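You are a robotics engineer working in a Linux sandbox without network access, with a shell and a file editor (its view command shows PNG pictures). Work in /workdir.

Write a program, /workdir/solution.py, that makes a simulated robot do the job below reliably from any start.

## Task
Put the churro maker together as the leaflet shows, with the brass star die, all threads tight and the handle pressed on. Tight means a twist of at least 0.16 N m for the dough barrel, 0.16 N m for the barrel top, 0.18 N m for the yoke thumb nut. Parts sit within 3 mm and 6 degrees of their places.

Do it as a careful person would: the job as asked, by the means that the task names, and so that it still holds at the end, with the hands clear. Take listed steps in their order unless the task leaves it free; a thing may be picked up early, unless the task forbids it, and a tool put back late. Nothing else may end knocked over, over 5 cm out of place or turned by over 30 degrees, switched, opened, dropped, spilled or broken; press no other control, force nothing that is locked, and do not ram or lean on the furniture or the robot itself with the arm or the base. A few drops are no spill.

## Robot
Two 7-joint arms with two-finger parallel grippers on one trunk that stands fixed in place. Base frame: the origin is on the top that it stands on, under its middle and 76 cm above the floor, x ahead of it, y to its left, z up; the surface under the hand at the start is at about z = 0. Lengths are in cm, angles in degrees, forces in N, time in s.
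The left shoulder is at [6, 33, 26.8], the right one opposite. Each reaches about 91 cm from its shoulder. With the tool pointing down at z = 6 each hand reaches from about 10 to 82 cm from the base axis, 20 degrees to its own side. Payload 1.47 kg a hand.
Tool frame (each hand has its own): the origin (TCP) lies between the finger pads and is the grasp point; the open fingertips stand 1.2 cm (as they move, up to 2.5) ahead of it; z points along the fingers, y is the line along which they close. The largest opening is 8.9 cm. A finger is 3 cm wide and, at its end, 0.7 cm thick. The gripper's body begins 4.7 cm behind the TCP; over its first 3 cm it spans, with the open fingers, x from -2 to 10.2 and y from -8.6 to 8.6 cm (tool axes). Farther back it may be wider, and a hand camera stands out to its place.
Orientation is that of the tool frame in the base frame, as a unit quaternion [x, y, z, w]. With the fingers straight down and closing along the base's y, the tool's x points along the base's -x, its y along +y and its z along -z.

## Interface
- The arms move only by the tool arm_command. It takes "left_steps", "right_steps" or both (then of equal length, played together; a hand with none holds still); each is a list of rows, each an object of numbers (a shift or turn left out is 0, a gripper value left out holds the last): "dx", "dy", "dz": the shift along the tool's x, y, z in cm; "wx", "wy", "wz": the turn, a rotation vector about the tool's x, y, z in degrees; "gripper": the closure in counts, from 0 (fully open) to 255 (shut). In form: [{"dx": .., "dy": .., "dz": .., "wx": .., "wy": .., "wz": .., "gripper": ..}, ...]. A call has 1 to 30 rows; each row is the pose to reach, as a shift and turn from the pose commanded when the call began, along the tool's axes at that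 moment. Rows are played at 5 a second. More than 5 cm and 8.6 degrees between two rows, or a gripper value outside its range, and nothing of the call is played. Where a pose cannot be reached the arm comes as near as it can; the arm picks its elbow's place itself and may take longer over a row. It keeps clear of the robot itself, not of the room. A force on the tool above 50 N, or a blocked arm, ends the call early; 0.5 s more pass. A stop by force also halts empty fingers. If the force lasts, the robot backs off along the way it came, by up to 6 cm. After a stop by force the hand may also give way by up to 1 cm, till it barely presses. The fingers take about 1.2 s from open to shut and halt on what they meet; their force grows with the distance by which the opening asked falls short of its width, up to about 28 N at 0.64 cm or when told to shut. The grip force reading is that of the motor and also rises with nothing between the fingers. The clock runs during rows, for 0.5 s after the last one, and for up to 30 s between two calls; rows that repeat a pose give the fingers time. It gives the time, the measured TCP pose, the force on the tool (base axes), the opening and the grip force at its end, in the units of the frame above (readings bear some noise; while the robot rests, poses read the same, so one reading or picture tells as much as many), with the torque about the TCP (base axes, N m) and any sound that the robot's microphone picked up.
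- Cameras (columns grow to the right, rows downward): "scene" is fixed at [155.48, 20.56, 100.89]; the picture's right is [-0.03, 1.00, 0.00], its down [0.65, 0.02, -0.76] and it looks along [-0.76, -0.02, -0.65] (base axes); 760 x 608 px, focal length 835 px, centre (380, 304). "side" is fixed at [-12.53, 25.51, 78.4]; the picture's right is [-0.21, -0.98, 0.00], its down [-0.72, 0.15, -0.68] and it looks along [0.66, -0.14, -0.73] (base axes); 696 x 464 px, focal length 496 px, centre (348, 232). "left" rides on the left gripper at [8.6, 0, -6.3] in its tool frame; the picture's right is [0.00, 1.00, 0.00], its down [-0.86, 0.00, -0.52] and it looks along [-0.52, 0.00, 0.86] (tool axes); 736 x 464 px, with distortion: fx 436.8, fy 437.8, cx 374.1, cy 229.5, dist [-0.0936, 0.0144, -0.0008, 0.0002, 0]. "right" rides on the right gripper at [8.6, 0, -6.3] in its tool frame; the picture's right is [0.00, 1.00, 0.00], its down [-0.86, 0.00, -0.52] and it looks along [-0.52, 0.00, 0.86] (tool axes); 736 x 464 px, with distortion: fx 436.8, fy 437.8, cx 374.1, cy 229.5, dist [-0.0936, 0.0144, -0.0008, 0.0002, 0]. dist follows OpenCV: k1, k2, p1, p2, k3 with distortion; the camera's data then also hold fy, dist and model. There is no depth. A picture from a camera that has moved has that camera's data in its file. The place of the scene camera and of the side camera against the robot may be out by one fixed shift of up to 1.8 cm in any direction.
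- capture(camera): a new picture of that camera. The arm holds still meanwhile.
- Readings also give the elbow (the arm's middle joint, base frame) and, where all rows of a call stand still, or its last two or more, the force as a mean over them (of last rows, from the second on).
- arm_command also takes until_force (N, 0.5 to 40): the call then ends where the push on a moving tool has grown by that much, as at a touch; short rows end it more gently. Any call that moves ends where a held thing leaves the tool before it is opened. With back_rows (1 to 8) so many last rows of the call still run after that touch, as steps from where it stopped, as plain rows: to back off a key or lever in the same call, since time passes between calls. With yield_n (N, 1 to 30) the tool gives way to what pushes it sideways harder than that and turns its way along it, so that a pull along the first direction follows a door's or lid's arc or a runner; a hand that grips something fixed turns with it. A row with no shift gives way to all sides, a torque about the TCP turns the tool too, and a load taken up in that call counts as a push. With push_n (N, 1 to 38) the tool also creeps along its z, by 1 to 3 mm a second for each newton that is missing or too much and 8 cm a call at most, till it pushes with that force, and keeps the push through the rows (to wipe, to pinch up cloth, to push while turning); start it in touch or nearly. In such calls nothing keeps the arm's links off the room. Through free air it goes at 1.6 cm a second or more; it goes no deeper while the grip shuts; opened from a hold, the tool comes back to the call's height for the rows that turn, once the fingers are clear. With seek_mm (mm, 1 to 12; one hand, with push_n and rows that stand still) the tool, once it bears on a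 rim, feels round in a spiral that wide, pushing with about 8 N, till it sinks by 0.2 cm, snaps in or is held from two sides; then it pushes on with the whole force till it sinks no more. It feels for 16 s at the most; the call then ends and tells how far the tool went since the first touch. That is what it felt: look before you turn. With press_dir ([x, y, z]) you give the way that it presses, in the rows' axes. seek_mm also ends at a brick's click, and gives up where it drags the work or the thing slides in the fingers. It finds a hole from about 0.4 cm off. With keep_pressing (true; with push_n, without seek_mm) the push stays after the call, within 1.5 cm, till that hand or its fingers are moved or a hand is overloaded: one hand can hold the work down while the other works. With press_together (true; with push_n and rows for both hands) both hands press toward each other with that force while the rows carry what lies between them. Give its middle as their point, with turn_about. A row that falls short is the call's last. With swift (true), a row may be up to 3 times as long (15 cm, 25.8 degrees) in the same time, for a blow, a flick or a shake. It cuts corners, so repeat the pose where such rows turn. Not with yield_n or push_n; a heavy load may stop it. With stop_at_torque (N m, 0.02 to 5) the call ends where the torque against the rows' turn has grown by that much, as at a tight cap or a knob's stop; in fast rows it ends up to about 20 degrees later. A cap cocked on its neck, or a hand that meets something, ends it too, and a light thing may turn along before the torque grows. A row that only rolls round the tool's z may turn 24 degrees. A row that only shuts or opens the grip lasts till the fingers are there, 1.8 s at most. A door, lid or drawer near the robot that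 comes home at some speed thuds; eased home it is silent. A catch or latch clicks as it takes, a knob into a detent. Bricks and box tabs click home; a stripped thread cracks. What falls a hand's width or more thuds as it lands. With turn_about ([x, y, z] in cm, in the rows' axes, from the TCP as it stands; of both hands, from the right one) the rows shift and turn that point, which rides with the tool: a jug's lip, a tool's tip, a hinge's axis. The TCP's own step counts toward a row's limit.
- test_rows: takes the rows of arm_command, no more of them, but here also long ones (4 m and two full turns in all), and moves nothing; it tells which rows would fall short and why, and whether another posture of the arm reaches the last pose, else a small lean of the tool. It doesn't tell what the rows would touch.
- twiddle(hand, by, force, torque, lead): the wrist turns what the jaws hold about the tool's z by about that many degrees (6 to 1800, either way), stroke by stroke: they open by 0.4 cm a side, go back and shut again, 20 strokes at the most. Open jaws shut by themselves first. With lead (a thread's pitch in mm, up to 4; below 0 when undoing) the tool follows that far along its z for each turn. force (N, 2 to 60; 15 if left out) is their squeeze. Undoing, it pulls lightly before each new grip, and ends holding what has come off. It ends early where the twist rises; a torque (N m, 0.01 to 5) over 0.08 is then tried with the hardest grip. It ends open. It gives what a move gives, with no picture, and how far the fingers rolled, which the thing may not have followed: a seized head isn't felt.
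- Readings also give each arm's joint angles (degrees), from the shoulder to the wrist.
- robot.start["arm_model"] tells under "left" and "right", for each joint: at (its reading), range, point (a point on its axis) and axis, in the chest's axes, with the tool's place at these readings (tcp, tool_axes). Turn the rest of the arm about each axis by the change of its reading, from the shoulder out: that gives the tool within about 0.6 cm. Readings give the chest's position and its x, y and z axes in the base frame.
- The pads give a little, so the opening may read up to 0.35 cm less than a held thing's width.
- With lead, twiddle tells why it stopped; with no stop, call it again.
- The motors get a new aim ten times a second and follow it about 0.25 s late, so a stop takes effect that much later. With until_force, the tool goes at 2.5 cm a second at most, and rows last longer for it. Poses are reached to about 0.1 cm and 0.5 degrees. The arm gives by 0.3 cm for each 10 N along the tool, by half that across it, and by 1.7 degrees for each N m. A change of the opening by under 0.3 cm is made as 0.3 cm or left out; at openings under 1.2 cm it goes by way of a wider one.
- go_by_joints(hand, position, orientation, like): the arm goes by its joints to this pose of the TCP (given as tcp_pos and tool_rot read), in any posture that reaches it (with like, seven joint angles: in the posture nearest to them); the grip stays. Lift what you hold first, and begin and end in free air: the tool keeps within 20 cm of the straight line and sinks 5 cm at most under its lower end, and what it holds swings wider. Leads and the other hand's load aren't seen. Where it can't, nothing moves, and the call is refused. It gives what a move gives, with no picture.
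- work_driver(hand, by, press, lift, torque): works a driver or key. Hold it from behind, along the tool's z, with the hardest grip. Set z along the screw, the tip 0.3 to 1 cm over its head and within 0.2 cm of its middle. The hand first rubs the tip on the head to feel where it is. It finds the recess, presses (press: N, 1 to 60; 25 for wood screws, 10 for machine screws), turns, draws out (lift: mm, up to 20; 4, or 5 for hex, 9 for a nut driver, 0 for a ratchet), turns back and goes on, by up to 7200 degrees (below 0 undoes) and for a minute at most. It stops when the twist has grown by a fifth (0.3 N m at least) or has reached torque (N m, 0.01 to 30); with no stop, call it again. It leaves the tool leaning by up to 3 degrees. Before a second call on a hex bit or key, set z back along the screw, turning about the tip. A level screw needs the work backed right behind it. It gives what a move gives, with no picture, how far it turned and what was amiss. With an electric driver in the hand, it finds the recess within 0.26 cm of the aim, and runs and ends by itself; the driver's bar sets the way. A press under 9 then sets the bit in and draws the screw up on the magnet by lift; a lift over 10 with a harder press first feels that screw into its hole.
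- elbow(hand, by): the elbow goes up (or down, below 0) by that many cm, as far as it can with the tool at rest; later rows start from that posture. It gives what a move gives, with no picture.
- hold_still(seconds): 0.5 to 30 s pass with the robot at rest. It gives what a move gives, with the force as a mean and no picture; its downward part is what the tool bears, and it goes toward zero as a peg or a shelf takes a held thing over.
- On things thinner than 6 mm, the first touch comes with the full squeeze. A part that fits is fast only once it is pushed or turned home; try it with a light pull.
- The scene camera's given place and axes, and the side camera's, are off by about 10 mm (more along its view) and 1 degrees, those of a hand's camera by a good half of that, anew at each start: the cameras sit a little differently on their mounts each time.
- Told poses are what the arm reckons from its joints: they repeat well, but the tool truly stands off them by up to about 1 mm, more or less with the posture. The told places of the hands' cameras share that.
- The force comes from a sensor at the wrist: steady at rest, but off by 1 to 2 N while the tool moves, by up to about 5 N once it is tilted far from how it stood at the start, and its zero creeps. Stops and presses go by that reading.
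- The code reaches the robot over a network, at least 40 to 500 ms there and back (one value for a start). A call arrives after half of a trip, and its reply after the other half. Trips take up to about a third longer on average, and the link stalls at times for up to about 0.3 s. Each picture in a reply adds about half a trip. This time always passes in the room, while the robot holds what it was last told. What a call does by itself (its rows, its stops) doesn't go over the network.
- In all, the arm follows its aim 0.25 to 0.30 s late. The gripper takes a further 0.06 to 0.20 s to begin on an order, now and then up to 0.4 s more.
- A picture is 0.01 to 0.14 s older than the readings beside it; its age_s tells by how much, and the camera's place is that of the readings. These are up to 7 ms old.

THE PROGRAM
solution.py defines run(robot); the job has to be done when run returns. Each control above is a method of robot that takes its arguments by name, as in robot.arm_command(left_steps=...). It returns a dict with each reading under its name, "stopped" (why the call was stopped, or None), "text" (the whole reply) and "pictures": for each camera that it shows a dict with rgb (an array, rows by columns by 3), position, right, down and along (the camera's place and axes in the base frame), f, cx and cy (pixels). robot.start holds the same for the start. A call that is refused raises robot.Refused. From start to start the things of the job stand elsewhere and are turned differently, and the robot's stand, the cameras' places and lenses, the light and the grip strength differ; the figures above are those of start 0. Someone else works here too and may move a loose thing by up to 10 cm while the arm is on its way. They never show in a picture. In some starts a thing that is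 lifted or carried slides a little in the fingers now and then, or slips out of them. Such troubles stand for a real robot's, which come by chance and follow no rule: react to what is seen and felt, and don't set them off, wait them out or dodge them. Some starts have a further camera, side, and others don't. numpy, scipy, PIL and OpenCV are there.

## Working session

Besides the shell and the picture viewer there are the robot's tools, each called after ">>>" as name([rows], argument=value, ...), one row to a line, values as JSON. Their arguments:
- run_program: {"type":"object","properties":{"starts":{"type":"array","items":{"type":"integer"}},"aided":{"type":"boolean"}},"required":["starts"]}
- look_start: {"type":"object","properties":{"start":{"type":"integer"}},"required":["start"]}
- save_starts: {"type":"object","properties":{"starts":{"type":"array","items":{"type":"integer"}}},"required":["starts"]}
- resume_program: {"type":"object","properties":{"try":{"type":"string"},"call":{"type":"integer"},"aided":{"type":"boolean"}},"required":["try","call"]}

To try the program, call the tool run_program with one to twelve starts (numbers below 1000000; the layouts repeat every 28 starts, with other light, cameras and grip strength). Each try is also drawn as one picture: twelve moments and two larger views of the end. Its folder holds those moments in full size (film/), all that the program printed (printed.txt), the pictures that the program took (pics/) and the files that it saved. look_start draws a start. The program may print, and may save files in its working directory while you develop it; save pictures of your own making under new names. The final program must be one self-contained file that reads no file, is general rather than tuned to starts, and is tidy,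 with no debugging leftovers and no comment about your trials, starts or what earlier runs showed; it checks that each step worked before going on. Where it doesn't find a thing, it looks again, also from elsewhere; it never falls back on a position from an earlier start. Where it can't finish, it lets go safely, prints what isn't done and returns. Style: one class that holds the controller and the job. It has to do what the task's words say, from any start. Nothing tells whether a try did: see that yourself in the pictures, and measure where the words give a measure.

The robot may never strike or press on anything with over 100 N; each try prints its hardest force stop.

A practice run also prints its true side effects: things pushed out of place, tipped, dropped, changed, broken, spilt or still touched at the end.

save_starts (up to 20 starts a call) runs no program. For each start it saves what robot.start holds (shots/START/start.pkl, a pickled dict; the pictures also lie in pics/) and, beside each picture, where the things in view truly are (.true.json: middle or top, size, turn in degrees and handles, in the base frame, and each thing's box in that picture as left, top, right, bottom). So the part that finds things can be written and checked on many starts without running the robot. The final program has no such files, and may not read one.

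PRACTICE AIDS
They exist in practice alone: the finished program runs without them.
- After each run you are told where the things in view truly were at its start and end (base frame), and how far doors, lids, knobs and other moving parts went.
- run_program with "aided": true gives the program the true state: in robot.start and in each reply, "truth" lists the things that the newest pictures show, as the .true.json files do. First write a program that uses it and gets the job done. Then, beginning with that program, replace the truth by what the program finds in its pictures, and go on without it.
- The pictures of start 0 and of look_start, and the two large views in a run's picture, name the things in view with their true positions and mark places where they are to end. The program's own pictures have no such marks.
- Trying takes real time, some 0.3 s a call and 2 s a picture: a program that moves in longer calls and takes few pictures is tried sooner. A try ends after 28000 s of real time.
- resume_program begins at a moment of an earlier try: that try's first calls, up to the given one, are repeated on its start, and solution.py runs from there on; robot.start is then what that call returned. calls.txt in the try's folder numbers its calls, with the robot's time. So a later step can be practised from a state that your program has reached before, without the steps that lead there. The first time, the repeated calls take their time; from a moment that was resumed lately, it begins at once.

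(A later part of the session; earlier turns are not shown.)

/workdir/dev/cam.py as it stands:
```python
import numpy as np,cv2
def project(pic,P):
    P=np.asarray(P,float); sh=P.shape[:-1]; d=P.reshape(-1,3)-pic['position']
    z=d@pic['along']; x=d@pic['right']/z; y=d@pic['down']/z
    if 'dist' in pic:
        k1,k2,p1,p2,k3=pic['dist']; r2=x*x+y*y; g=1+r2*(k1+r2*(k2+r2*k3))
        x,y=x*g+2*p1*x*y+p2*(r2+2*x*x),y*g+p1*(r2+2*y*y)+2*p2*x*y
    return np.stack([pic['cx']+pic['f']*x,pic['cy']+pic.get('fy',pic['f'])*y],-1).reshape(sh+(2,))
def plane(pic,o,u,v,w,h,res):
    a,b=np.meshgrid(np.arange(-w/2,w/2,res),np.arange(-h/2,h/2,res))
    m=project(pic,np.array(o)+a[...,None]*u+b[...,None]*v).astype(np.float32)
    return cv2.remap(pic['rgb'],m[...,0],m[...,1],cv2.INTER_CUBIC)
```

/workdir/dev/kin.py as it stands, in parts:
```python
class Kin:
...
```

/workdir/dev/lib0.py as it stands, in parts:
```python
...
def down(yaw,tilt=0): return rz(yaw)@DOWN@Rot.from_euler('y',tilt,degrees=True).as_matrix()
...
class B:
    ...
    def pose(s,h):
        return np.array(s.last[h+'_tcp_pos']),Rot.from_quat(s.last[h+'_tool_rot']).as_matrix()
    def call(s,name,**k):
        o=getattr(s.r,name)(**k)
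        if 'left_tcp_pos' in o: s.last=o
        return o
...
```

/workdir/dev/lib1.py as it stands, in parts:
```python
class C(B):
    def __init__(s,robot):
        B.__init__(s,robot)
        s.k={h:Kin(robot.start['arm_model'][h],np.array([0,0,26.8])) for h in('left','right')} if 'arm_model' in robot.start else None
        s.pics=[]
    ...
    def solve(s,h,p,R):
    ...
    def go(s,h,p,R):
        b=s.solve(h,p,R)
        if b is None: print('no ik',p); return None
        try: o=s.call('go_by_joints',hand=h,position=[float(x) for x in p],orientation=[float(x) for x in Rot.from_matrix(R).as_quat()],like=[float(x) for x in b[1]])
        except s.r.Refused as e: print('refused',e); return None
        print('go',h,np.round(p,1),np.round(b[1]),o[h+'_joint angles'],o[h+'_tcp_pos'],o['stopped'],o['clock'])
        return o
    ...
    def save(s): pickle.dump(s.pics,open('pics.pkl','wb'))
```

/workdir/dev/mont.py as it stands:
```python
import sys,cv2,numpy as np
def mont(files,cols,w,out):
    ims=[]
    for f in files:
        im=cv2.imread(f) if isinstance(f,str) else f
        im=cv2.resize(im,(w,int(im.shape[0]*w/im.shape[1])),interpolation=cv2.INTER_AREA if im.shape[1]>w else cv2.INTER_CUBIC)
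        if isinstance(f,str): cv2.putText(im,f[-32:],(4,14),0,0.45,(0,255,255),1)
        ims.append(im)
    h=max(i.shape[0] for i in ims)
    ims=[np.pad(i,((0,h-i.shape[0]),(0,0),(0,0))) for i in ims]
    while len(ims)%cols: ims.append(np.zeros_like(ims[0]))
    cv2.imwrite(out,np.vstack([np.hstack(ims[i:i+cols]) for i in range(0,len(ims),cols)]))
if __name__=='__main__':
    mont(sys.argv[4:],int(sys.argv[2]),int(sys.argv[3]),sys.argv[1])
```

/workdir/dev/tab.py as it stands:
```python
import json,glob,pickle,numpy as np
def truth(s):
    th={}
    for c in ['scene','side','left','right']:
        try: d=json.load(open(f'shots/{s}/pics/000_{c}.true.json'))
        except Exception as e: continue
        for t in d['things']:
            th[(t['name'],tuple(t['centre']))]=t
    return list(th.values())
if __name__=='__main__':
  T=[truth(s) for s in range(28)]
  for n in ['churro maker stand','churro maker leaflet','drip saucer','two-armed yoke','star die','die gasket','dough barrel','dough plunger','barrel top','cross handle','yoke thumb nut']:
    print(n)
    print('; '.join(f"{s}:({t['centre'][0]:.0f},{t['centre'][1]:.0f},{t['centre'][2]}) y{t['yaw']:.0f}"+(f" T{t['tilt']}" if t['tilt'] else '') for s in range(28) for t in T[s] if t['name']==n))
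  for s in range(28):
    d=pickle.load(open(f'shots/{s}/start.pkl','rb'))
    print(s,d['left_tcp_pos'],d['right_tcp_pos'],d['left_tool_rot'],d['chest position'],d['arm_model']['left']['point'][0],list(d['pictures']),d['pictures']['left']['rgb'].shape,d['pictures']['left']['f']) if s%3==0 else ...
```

View /workdir/v/a.png

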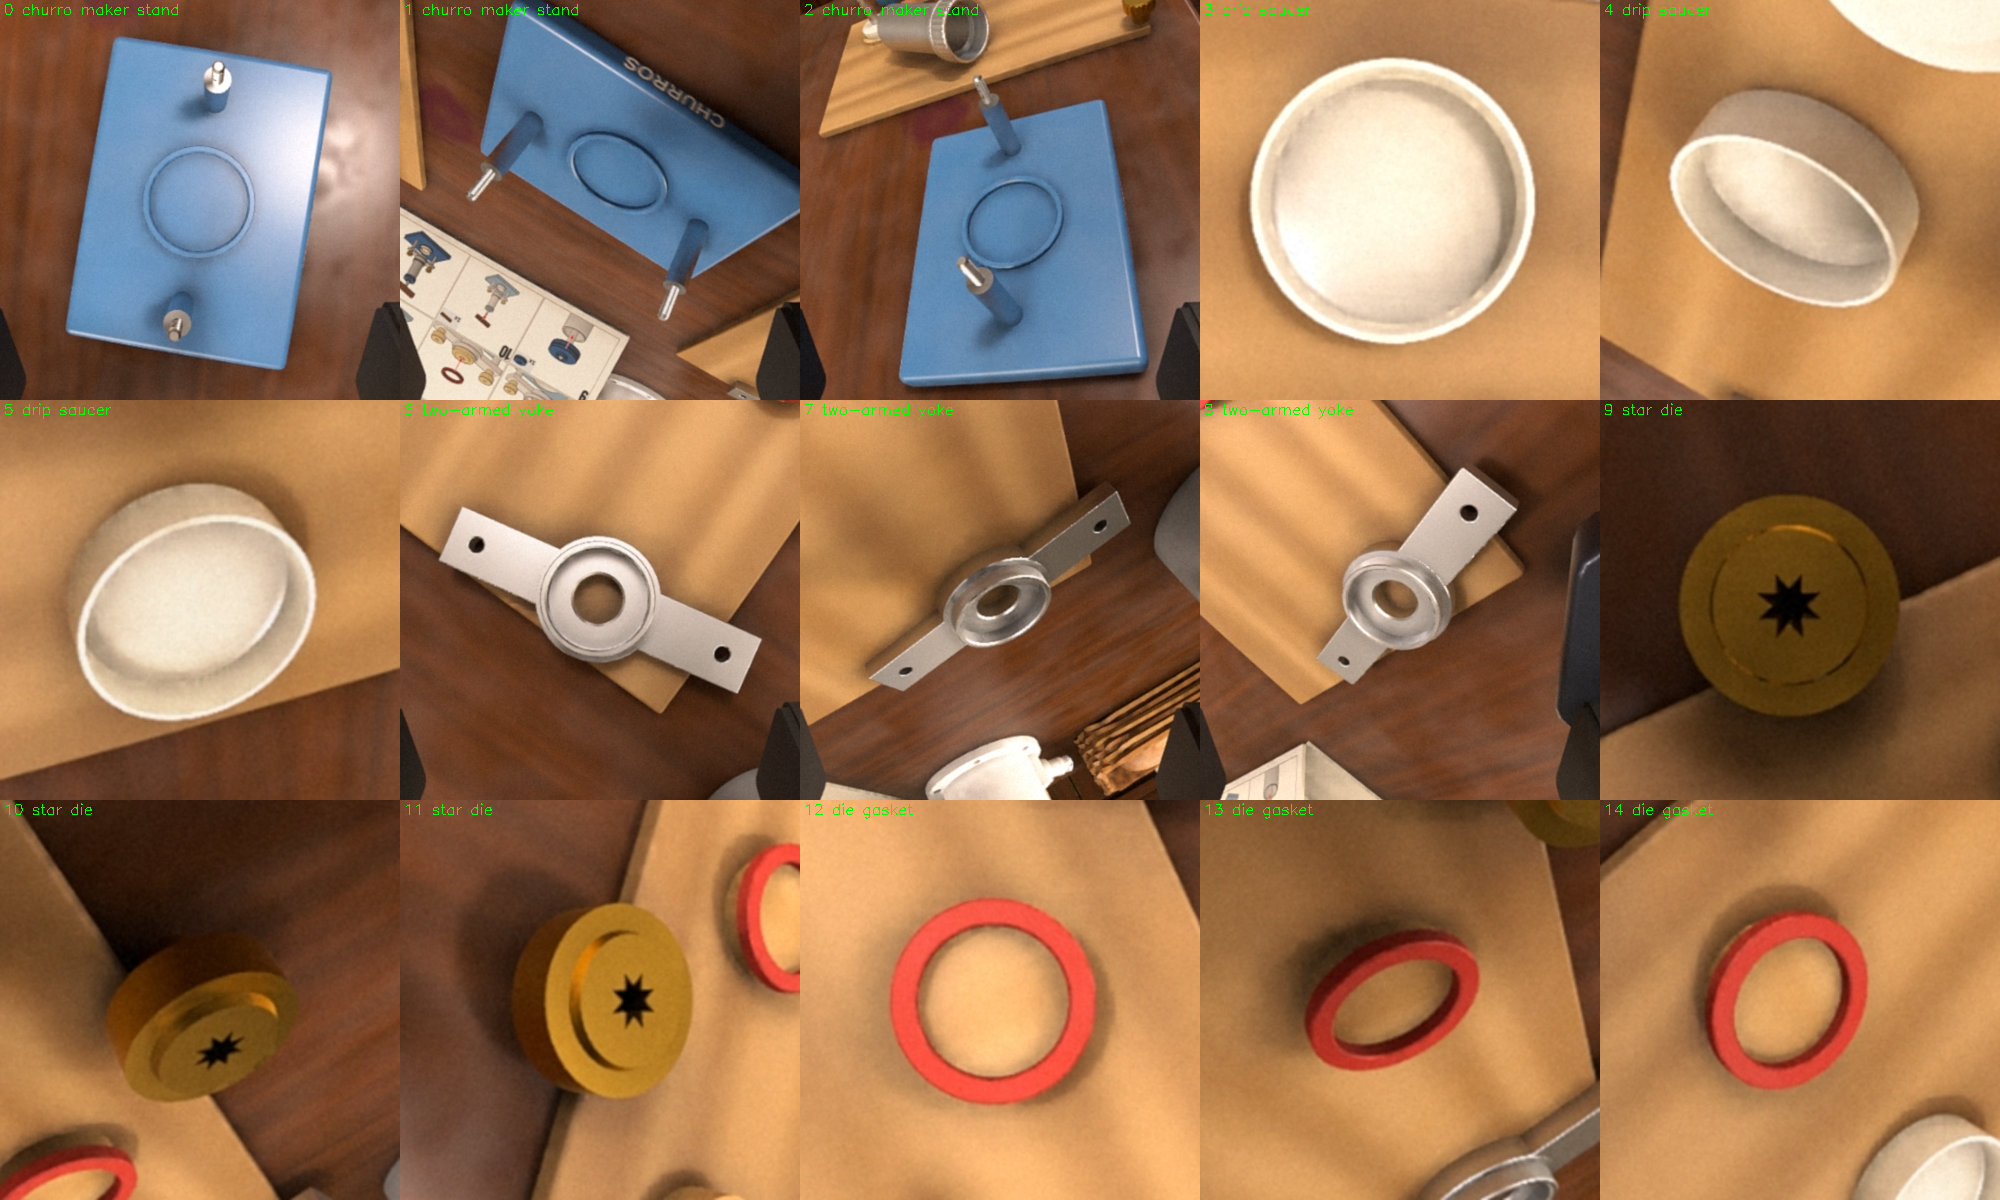

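View /workdir/v/b.png

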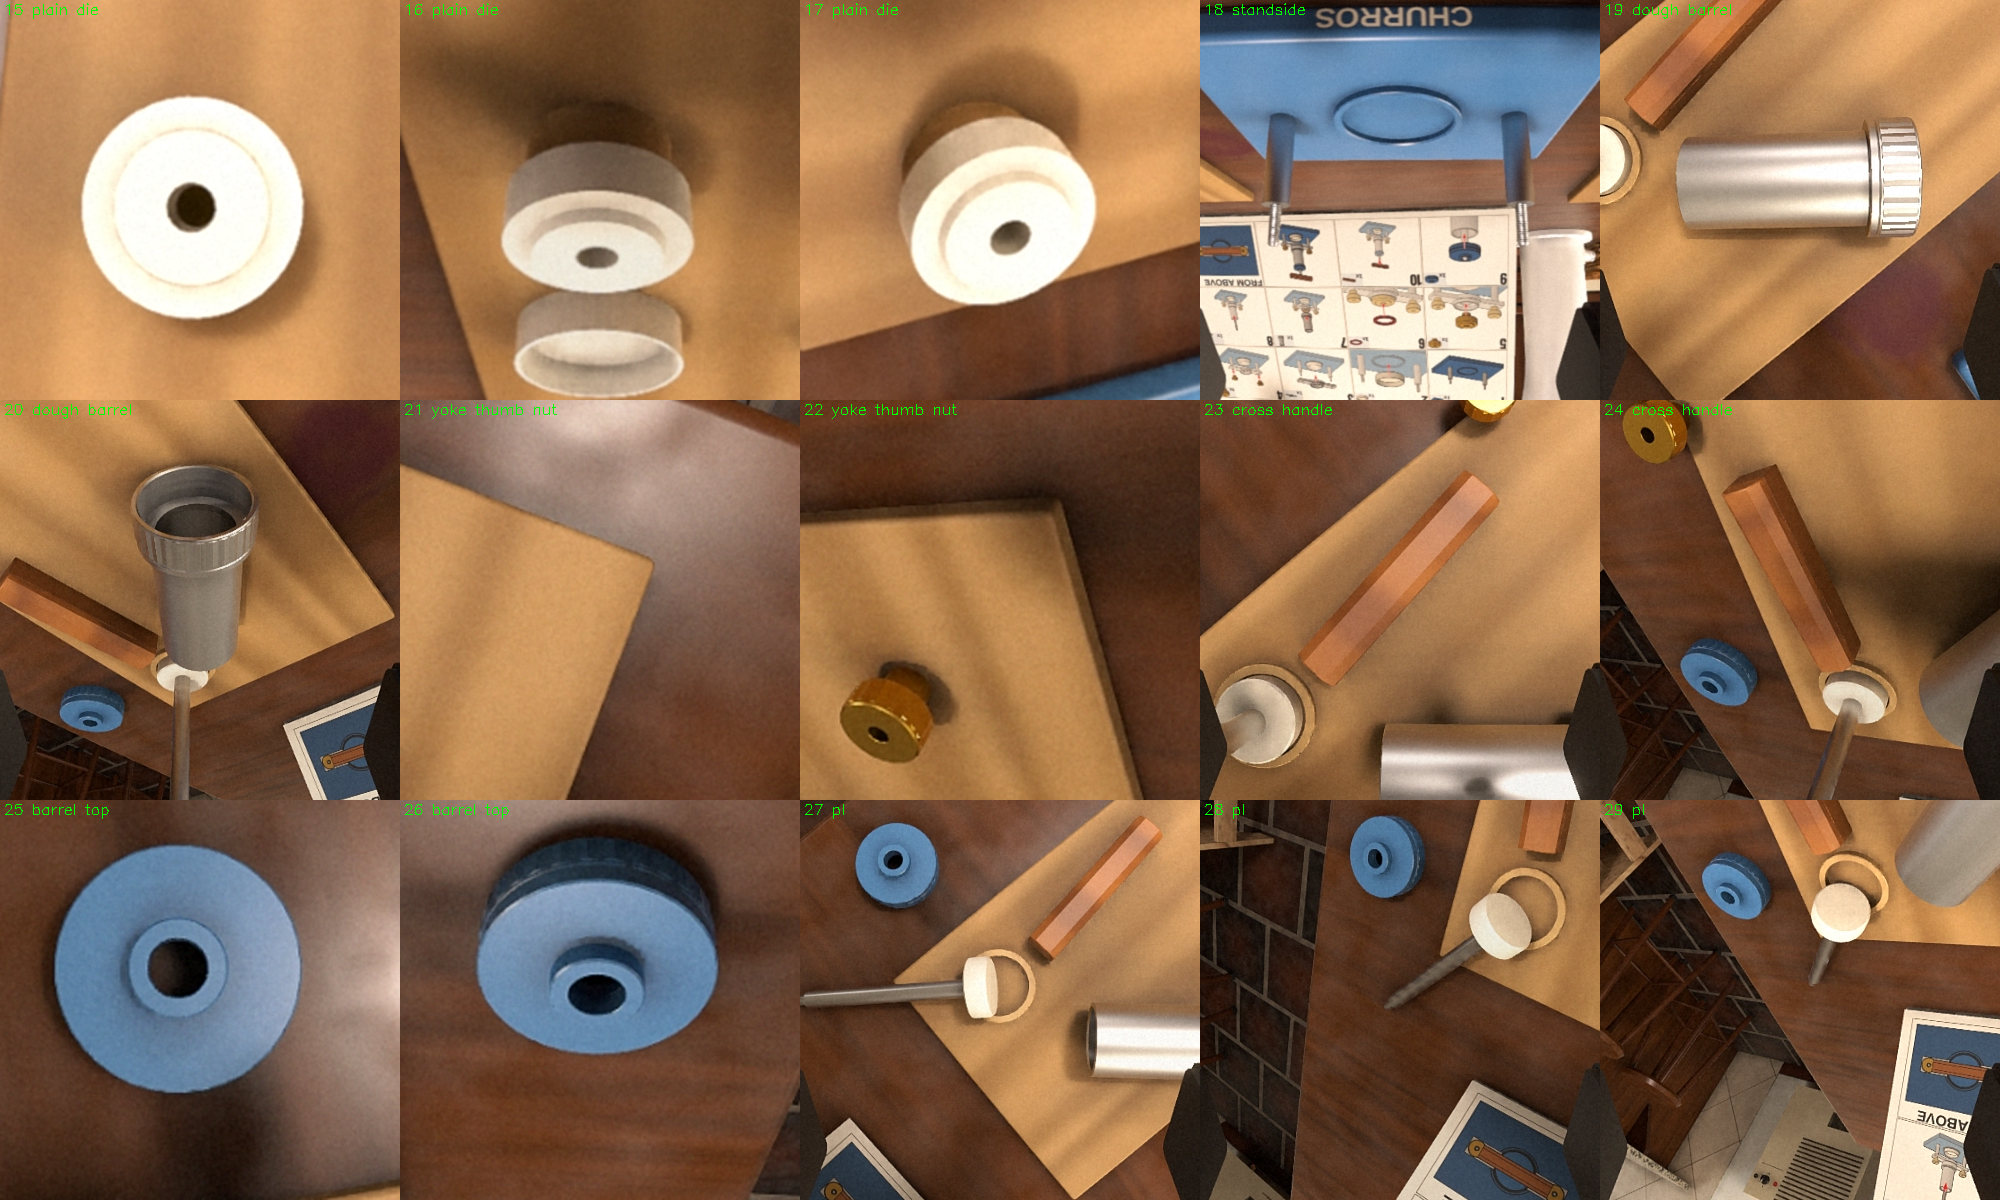

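```bash
cd /workdir
cat > dev/meas.py <<'E'
# measuring tool: joint fit of hand-eye, poses and dimensions
import pickle,sys,numpy as np,cv2
from scipy.spatial.transform import Rotation as Rot
sys.path.insert(0,'dev')
from cam import project
from mont import mont
np.set_printoptions(precision=3,suppress=True,linewidth=170)
def campic(p,he):
    q=dict(p); R=np.c_[p['right'],p['down'],p['along']]
    q['position']=p['position']+R@he[:3]; R=R@Rot.from_rotvec(he[3:]/20).as_matrix()
    q['right'],q['down'],q['along']=R.T; return q
def blocked(tubes,boxes,c,P,eps=0.03):
    D=P-c; out=np.zeros(len(P),bool)
    for cx,cy,ri,ro,z0,z1 in tubes:
        dz=np.where(abs(D[:,2])<1e-9,1e-9,D[:,2])
        ta=(z0+eps-c[2])/dz; tb=(z1-eps-c[2])/dz
        t0=np.clip(np.minimum(ta,tb),0,1); t1=np.clip(np.maximum(ta,tb),0,1)
        o=c[:2]-[cx,cy]; d=D[:,:2]
        tm=np.clip(-(d@o)/((d*d).sum(1)+1e-12),t0,t1)
        r=lambda t:np.linalg.norm(o+t[:,None]*d,axis=1)
        out|=(t1>t0)&(r(tm)<ro-eps)&((np.maximum(r(t0),r(t1))>ri+eps)|(ri==0))
    for b in boxes:
        lo=np.array(b[:3])+eps; hi=np.array(b[3:])-eps; d=np.where(abs(D)<1e-9,1e-9,D)
        ta=(lo-c)/d; tb=(hi-c)/d
        out|=np.minimum(np.maximum(ta,tb).min(1),1)>np.maximum(np.minimum(ta,tb).max(1),0)
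    return out
def circ(r,z,cx=0,cy=0,n=48):
    a=np.arange(n)*2*np.pi/n
    return np.c_[cx+r*np.cos(a),cy+r*np.sin(a),np.full(n,z)],np.c_[-np.sin(a),np.cos(a),0*a]
def line(a,b,n=16):
    a=np.array(a,float);b=np.array(b,float);t=(np.arange(n)+.5)/n
    return a+t[:,None]*(b-a),np.tile((b-a)/np.linalg.norm(b-a),(n,1))
def sil(c,r,z0,z1,cx=0,cy=0,n=8):
    o=c[:2]-[cx,cy]; d=np.linalg.norm(o); a=np.arctan2(o[1],o[0]); b=np.arccos(min(r/d,1))
    L=[line([cx+r*np.cos(a+s*b),cy+r*np.sin(a+s*b),z0],[cx+r*np.cos(a+s*b),cy+r*np.sin(a+s*b),z1],n) for s in(-1,1)]
    return np.vstack([l[0] for l in L]),np.vstack([l[1] for l in L])
def search(p,uv,t,L):
    if 'f32' not in p: p['f32']=cv2.GaussianBlur(p['rgb'].astype(np.float32),(0,0),0.6)
    n=np.c_[-t[:,1],t[:,0]]; s=np.arange(-L-1,L+1.01,.5)
    acc=0
    for k in(-1.5,0,1.5):
        m=(uv[:,None]+s[None,:,None]*n[:,None]+k*t[:,None]).astype(np.float32)
        acc=acc+cv2.remap(p['f32'],m[...,0],m[...,1],cv2.INTER_LINEAR,borderMode=cv2.BORDER_REPLICATE)/3
    g=np.linalg.norm(acc[:,2:]-acc[:,:-2],axis=2); s=s[1:-1]
    pk=(g[:,1:-1]>=g[:,2:])&(g[:,1:-1]>g[:,:-2]); gm=g[:,1:-1]
    sc=pk*(gm/(gm+12))*np.exp(-.5*(s[1:-1]/(L*.7))**2); j=sc.argmax(1); i=np.arange(len(j))
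    a,b,c=g[i,j],g[i,j+1],g[i,j+2]
    off=s[j+1]+.5*np.clip(.5*(a-c)/np.minimum(a-2*b+c,-1e-6),-1,1)
    return uv+off[:,None]*n,n,(sc[i,j]>0)*np.clip((b-3)/12,0,1)
class Obj:
    def __init__(s,fn,dims,pos,rot,views,free=None,sig=(.3,.3,.02,.02,.02,1)):
        s.fn=fn;s.dims=dims;s.pos=np.array(pos,float);s.rot=rot;s.views=views;s.keys=list(dims) if free is None else free;s.sig=list(sig)+[.3]*len(s.keys)
    def pts(s,x,p):
        d=dict(s.dims); 
        for k,v in zip(s.keys,x[6:]): d[k]+=v
        R=Rot.from_rotvec(x[3:6]/10).as_matrix()@s.rot; t=s.pos+x[:3]; c=R.T@(p['position']-t)
        E,tu,bo=s.fn(c,**d); P=np.vstack([e[0] for e in E]); T=np.vstack([e[1] for e in E])
        return P@R.T+t,T@R.T,lambda:~blocked(tu,bo,c,P),d
def fit(objs,pics,he0,Ls,hesig=.5,x0=None,viewsig=0.03):
    vs=sorted({v for o in objs for v in o.views})
    n=[6+len(o.keys) for o in objs]; off=np.cumsum([6]+n)
    x=np.zeros(off[-1]+3*len(vs)) if x0 is None else x0.copy(); sig=np.concatenate([[hesig]*3+[hesig*.5]*3]+[o.sig for o in objs]+[[viewsig]*3*len(vs)])
    def cam(x,v):
        q=campic(pics[v],he0+x[:6]); k=off[-1]+3*vs.index(v); q['position']=q['position']+x[k:k+3]; return q
    for L in Ls:
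        H=np.diag(1/sig**2); g=-x/sig**2; rs=[]
        for k,o in enumerate(objs):
            sl=slice(off[k],off[k+1])
            for v in o.views:
                p=cam(x,v); P,T,vis,_=o.pts(x[sl],p); uv=project(p,P); t=project(p,P+.01*T)-uv; ln=np.linalg.norm(t,axis=1); t/=ln[:,None]+1e-12
                ok=vis()&(uv[:,0]>5)&(uv[:,0]<730)&(uv[:,1]>5)&(uv[:,1]<458)
                tg,nn,w=search(pics[v],uv[ok],t[ok],L); r=((tg-uv[ok])*nn).sum(1); w=w/(1+(r/max(.5,L/4))**2); rs.append(r[w>.1])
                idx=list(range(6))+list(range(off[k],off[k+1]))+[off[-1]+3*vs.index(v)+i for i in range(3)]; J=[]
                for i in idx:
                    y=x.copy(); y[i]+=1e-3; q=cam(y,v); J.append(((project(q,o.pts(y[sl],q)[0][ok])-uv[ok])*nn).sum(1)/1e-3)
                J=np.array(J).T; w=w/max(.7,L/3)**2
                H[np.ix_(idx,idx)]+=J.T@(J*w[:,None]); g[idx]+=J.T@(w*r)
        x+=np.linalg.solve(H,g)
    print('med resid',np.median(abs(np.concatenate(rs))),'he',he0+x[:6]); sd=np.sqrt(np.diag(np.linalg.inv(H))); ims=[]
    for k,o in enumerate(objs):
        sl=slice(off[k],off[k+1]); print(o.fn.__name__,x[sl][:6],' '.join(f"{kk}={o.dims[kk]+v:.3f}({e:.2f})" for kk,v,e in zip(o.keys,x[sl][6:],sd[sl][6:])))
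        for v in o.views:
            p=cam(x,v); P,T,vis,_=o.pts(x[sl],p); uv=project(p,P)[vis()]; c=(uv.min(0)+uv.max(0))/2; w=(uv.max(0)-uv.min(0)).max()/2+12; S=250/w
            im=cv2.warpAffine(p['rgb'][...,::-1].copy(),np.array([[S,0,250-S*c[0]],[0,S,250-S*c[1]]]),(500,500),flags=cv2.INTER_CUBIC)
            for a in (uv-c)*S+250: cv2.circle(im,(int(a[0]*16),int(a[1]*16)),14,(0,255,0),-1,cv2.LINE_AA,4)
            ims.append(im)
    return x,ims
def rz(a): return Rot.from_euler('z',a,degrees=True).as_matrix()
def stand(c,a,b,h,ri,ro,rh,px,pr,ph,sr,sh):
    E=[line([sx*a,-b+1,h],[sx*a,b-1,h]) for sx in(-1,1)]+[line([-a+1,s*b,h],[a-1,s*b,h]) for s in(-1,1)]
    E+=[circ(ri,rh),circ(ro,rh)]
    for s in(-1,1): E+=[circ(pr,ph,s*px,0,24),sil(c,pr,h+.5,ph,s*px),sil(c,sr,ph+.2,sh-.3,s*px),circ(sr*.6,sh,s*px,0,10)]
    return E,[(0,0,ri,ro,h,rh)]+[t for s in(-1,1) for t in[(s*px,0,0,pr,h,ph),(s*px,0,0,sr,ph,sh-.3)]],[(-a,-b,0,a,b,h)]
def saucer(c,ro,ri,h,f): return [circ(ro,h),circ(ri,h),circ(ro,0),circ(ri,f),sil(c,ro,0,h)],[(0,0,ri,ro,0,h),(0,0,0,ro,0,f)],[]
def gasket(c,ro,ri,h): return [circ(ro,h),circ(ri,h),circ(ro,0),circ(ri,0)],[(0,0,ri,ro,0,h)],[]
def die(c,R,z0,z1,rb,h): return [circ(R,z1),circ(R,z0),circ(rb,h),circ(rb,z1),sil(c,R,z0,z1)],[(0,0,0,R,z0,z1),(0,0,0,rb,z1,h)],[]
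def yoke(c,a,b,t,R,ro,ri,h,f,rb,px,hr):
    E=[line([s*a,-b,z],[s*a,b,z],6) for s in(-1,1) for z in(0,t)]+[line([s*2.9,q*b,z],[s*a,q*b,z],10) for s in(-1,1) for q in(-1,1) for z in(0,t)]
    E+=[circ(R,t),circ(R,0),circ(ro,h),circ(ri,h),circ(ri,f),circ(rb,f),circ(rb,0)]+[circ(hr,t,s*px,0,16) for s in(-1,1)]
    return E,[(0,0,rb,R,0,min(f,t)),(0,0,ri,R,0,t),(0,0,ri,ro,t,h)],[(2.6,-b,0,a,b,t),(-a,-b,0,-2.6,b,t)]
E
cat > dev/t.py <<'E'
exec(open('dev/meas.py').read())
P=pickle.load(open('runs/005_start0/pics.pkl','rb'))
objs=[Obj(gasket,dict(ro=2.2,ri=1.65,h=.5),[24,-6.3,1.6],rz(0),[12,13,14],free=[],sig=(.05,.05,.05,.01,.01,.01)),Obj(saucer,dict(ro=2.9,ri=2.75,h=1.6,f=.2),[31.7,0,.9],rz(0),[3,4,5],free=[],sig=(.05,.05,.02,.01,.01,.01)),Obj(die,dict(R=2.2,z0=1.3,z1=2.7,rb=1.55,h=3.1),[22.4,-13.8,0],rz(0),[9,10,11],free=[],sig=(.05,.05,.02,.01,.01,.01))]
x,ims=fit(objs,P,np.zeros(6),[25,25,20,16,12,8,6,4,3,2],viewsig=.01)
he=x[:6]
for o in objs: o.keys=list(o.dims); o.sig+= [.3]*len(o.keys)
objs+=[Obj(stand,dict(a=9.45,b=6.95,h=1.9,ri=3.05,ro=3.4,rh=2.3,px=6.2,pr=.7,ph=6.6,sr=.3,sh=8.7),[51.5,8.3,0],rz(35),[0,1,2,18],sig=(.05,.05,.02,.01,.01,.2)),
Obj(yoke,dict(a=7.6,b=1.3,t=1.,R=2.9,ro=2.5,ri=2.3,h=1.8,f=1.,rb=1.15,px=6.2,hr=.38),[15.2,5.6,.9],rz(51),[6,7,8],sig=(.05,.05,.02,.01,.01,.2))]
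x,ims=fit(objs,P,he,[8,6,6,4,4,3,3,2,2,2],hesig=.2)
mont(ims,4,500,'v/a.png')
E
python3 dev/t.py
```

```text
med resid 0.4130215682056187 he [ 0.311  0.029 -0.08   0.205  0.024 -0.079]
gasket [-0.021  0.006 -0.068  0.002 -0.002 -0.   ] 
saucer [0.042 0.006 0.015 0.009 0.013 0.   ] 
die [-0.048 -0.015  0.03   0.005 -0.003 -0.   ] 
med resid 0.21572160720611516 he [ 0.545 -0.16  -0.012  0.003 -0.242  0.052]
gasket [-0.011  0.004  0.003  0.     0.001  0.   ] ro=2.197(0.02) ri=1.641(0.01) h=0.398(0.01)
saucer [ 0.051  0.027  0.024  0.001  0.004 -0.   ] ro=2.912(0.02) ri=2.734(0.02) h=1.501(0.01) f=0.250(0.01)
die [-0.051 -0.012  0.001 -0.001 -0.001 -0.   ] R=2.205(0.02) z0=1.445(0.04) z1=2.743(0.04) rb=1.583(0.01) h=3.128(0.04)
stand [-0.039  0.035 -0.003 -0.004 -0.008  0.057] a=9.386(0.05) b=6.897(0.04) h=1.641(0.04) ri=3.031(0.02) ro=3.341(0.02) rh=2.027(0.04) px=6.213(0.03) pr=0.693(0.00) ph=6.571(0.03) sr=0.300(0.00) sh=8.678(0.03)
yoke [ 0.04  -0.061 -0.008 -0.004  0.007  0.014] a=7.601(0.04) b=1.388(0.01) t=0.926(0.01) R=2.887(0.02) ro=2.484(0.01) ri=2.334(0.01) h=1.803(0.02) f=0.997(0.01) rb=1.233(0.01) px=6.209(0.04) hr=0.353(0.00)
```

View /workdir/v/a.png

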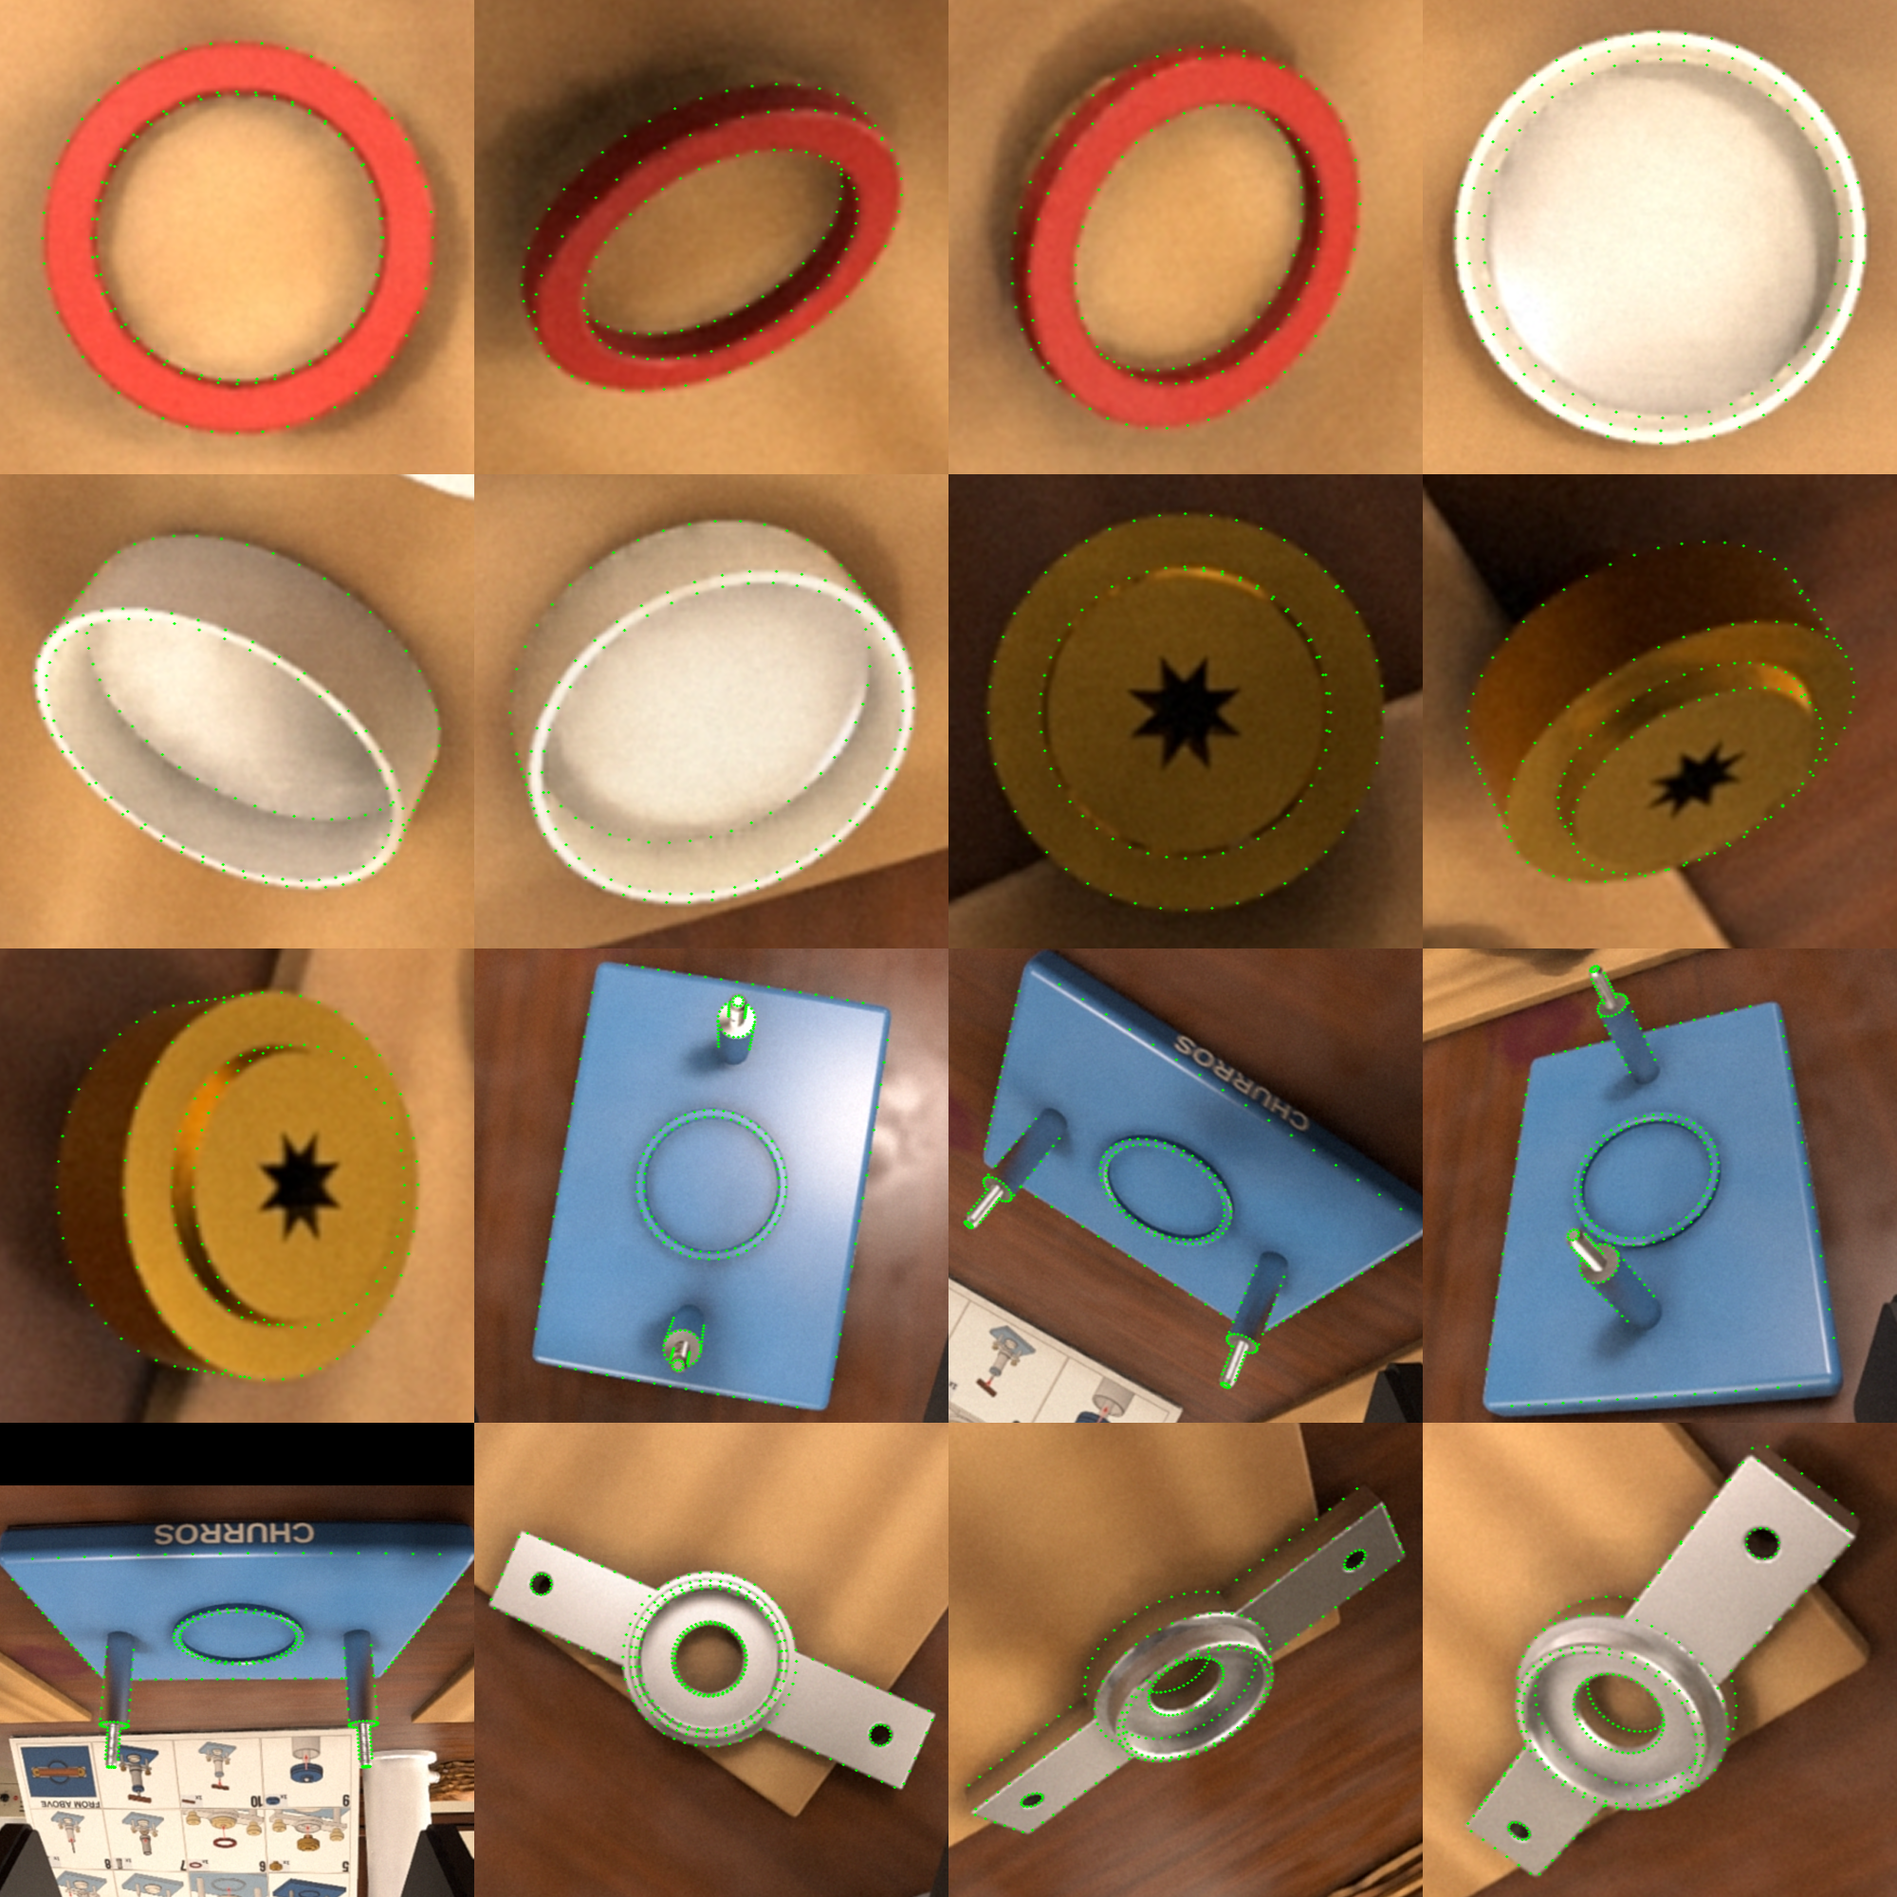

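```bash
cd /workdir
cat > dev/lib2.py <<'E'
def above(a): return down(a+180)
def tip(w): return 5.5*np.sqrt(1-((w/2-.9)/5.5)**2)-3.0
def counts(w): return float(np.clip((40.15-np.degrees(np.arcsin((w/2-.9)/5.5)))/48.7*255,0,255))
class D(C):
    def __init__(s,robot):
        C.__init__(s,robot)
        s.k={h:Kin(ARM[h],np.array([0,0,26.8])) for h in('left','right')}
        s.T={}; s.upd(robot.start)
    def upd(s,o):
        T={}
        for t in o.get('truth') or []: T.setdefault(t['name'],[]).append(t)
        s.T.update(T)
    def g(s,n,i=0): return np.array(s.T[n][i]['centre'])
    def snap(s,h,tag='',show=()):
        o=s.r.capture(camera=h); pic=o['pictures'][h]; pic['truth']=o.get('truth'); pic['tag']=tag; s.upd(o)
        if h in('left','right'): pic['tcp']=s.pose(h); pic['opening']=s.last[h+'_opening']
        s.pics.append(pic); print('pic',len(s.pics)-1,tag,[(t['name'],t['centre'],t['yaw'],t['tilt']) for t in o.get('truth') or [] if t['name'] in show]); return pic
    def say(s,o,h):
        print('   ',o['stopped'],o[h+'_tcp_pos'],'F',o[h+'_contact_force'],'T',o[h+'_torque'],'w',o[h+'_opening'],o[h+'_finger_force'],'t',o['clock'],'|',' / '.join(l for l in o['text'].split('\n') if not l.startswith(('left_','right_','chest','clock','left joints','right joints'))))
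        return o
    def rel(s,h,rows,**k): return s.say(s.call('arm_command',**{h+'_steps':rows},**k),h)
    def mv(s,h,p,R=None,step=3.,**k):
        if R is None: R=s.pose(h)[1]
        rows=s.rows(h,p,R,step); return s.rel(h,rows+rows[-1:],**k)
    def pick(s,h,p,a,w,zt,pre=None,g=255,R=None,back=10):
        R=above(a) if R is None else R
        q=np.array([p[0],p[1],zt])-R[:,2]*tip(w)
        s.go(h,[q[0],q[1],30],R); s.rel(h,[{'gripper':counts(min(8.9,pre or w+2))}])
        s.mv(h,q-R[:,2]*back,R); s.snap(h,'pre'); s.mv(h,q,R,2); s.rel(h,[{'gripper':g}]); s.snap(h,'grip')
        s.mv(h,q+[0,0,3],R,1); s.mv(h,[q[0],q[1],max(26,q[2]+14)],R); return q
E
python3 - <<'E'
import pickle
d=pickle.load(open('/workdir/shots/0/start.pkl','rb'))
open('/workdir/dev/arm.py','w').write('ARM='+repr(d['arm_model'])+'\n')
E
cat > dev/e1.py <<'E'
def run(robot):
    b=D(robot); h='left'
    for g in (30,60,100,140,180,220,255,200,140,137,134,0): b.rel(h,[{'gripper':g}])
    b.go('right',[25,-45,35],above(-20))
    S=b.g('churro maker stand'); ya=b.T['churro maker stand'][0]['yaw']; u=rz(ya)[:,0]
    print('saucer')
    q=b.pick(h,b.g('drip saucer'),-20,5.8,0.9+.55)
    R=above(ya-45); b.go(h,[S[0],S[1],22],R); b.mv(h,[S[0],S[1],q[2]+.9+2],R); b.snap(h,'saucer held',['drip saucer'])
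    b.mv(h,[S[0],S[1],q[2]],R,.5,until_force=4); b.rel(h,[{'gripper':counts(7)}]); b.mv(h,[S[0],S[1],22],R); b.snap(h,'saucer set',['drip saucer'])
    print('yoke'); Y=b.T['two-armed yoke'][0]
    q=b.pick(h,Y['centre'],Y['yaw'],5.8,0.9+.2)
    R=above(ya); b.go(h,[S[0],S[1],24],R); b.mv(h,[S[0],S[1],q[2]-.9+8.7+.6],R); b.snap(h,'yoke held',['two-armed yoke'])
    b.mv(h,[S[0],S[1],q[2]-.9+6],R,.3,until_force=4); b.snap(h,'yoke held',['two-armed yoke'])
    b.rel(h,[{}]*3,push_n=8,seek_mm=3); b.snap(h,'yoke held',['two-armed yoke','churro maker stand'])
    b.rel(h,[{'gripper':counts(7)}]); b.mv(h,[S[0],S[1],22],R); b.snap(h,'yoke set',['two-armed yoke'])
    print('nut'); N=min(b.T['yoke thumb nut'],key=lambda t:t['centre'][0])
    q=b.pick(h,N['centre'],0,2.6,0.9+.9)
    P=S+6.2*u; R=above(0); b.go(h,[P[0],P[1],24],R); b.mv(h,[P[0],P[1],q[2]-.9+8.7+.6],R); b.snap(h,'nut held',['yoke thumb nut'])
    b.mv(h,[P[0],P[1],q[2]-.9+7],R,.3,until_force=3); b.snap(h,'nut held',['yoke thumb nut'])
    b.rel(h,[{}]*3,push_n=5,seek_mm=3); b.snap(h,'nut held',['yoke thumb nut'])
    for i in range(3):
        b.say(b.call('twiddle',hand=h,by=1080,lead=1.0,torque=0.25),h); b.snap(h,'nut tw',['yoke thumb nut','churro maker stand'])
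    b.save()
E
cat dev/lib0.py dev/kin.py dev/arm.py dev/lib1.py dev/lib2.py dev/e1.py > solution.py
```

```text
(no output)
```

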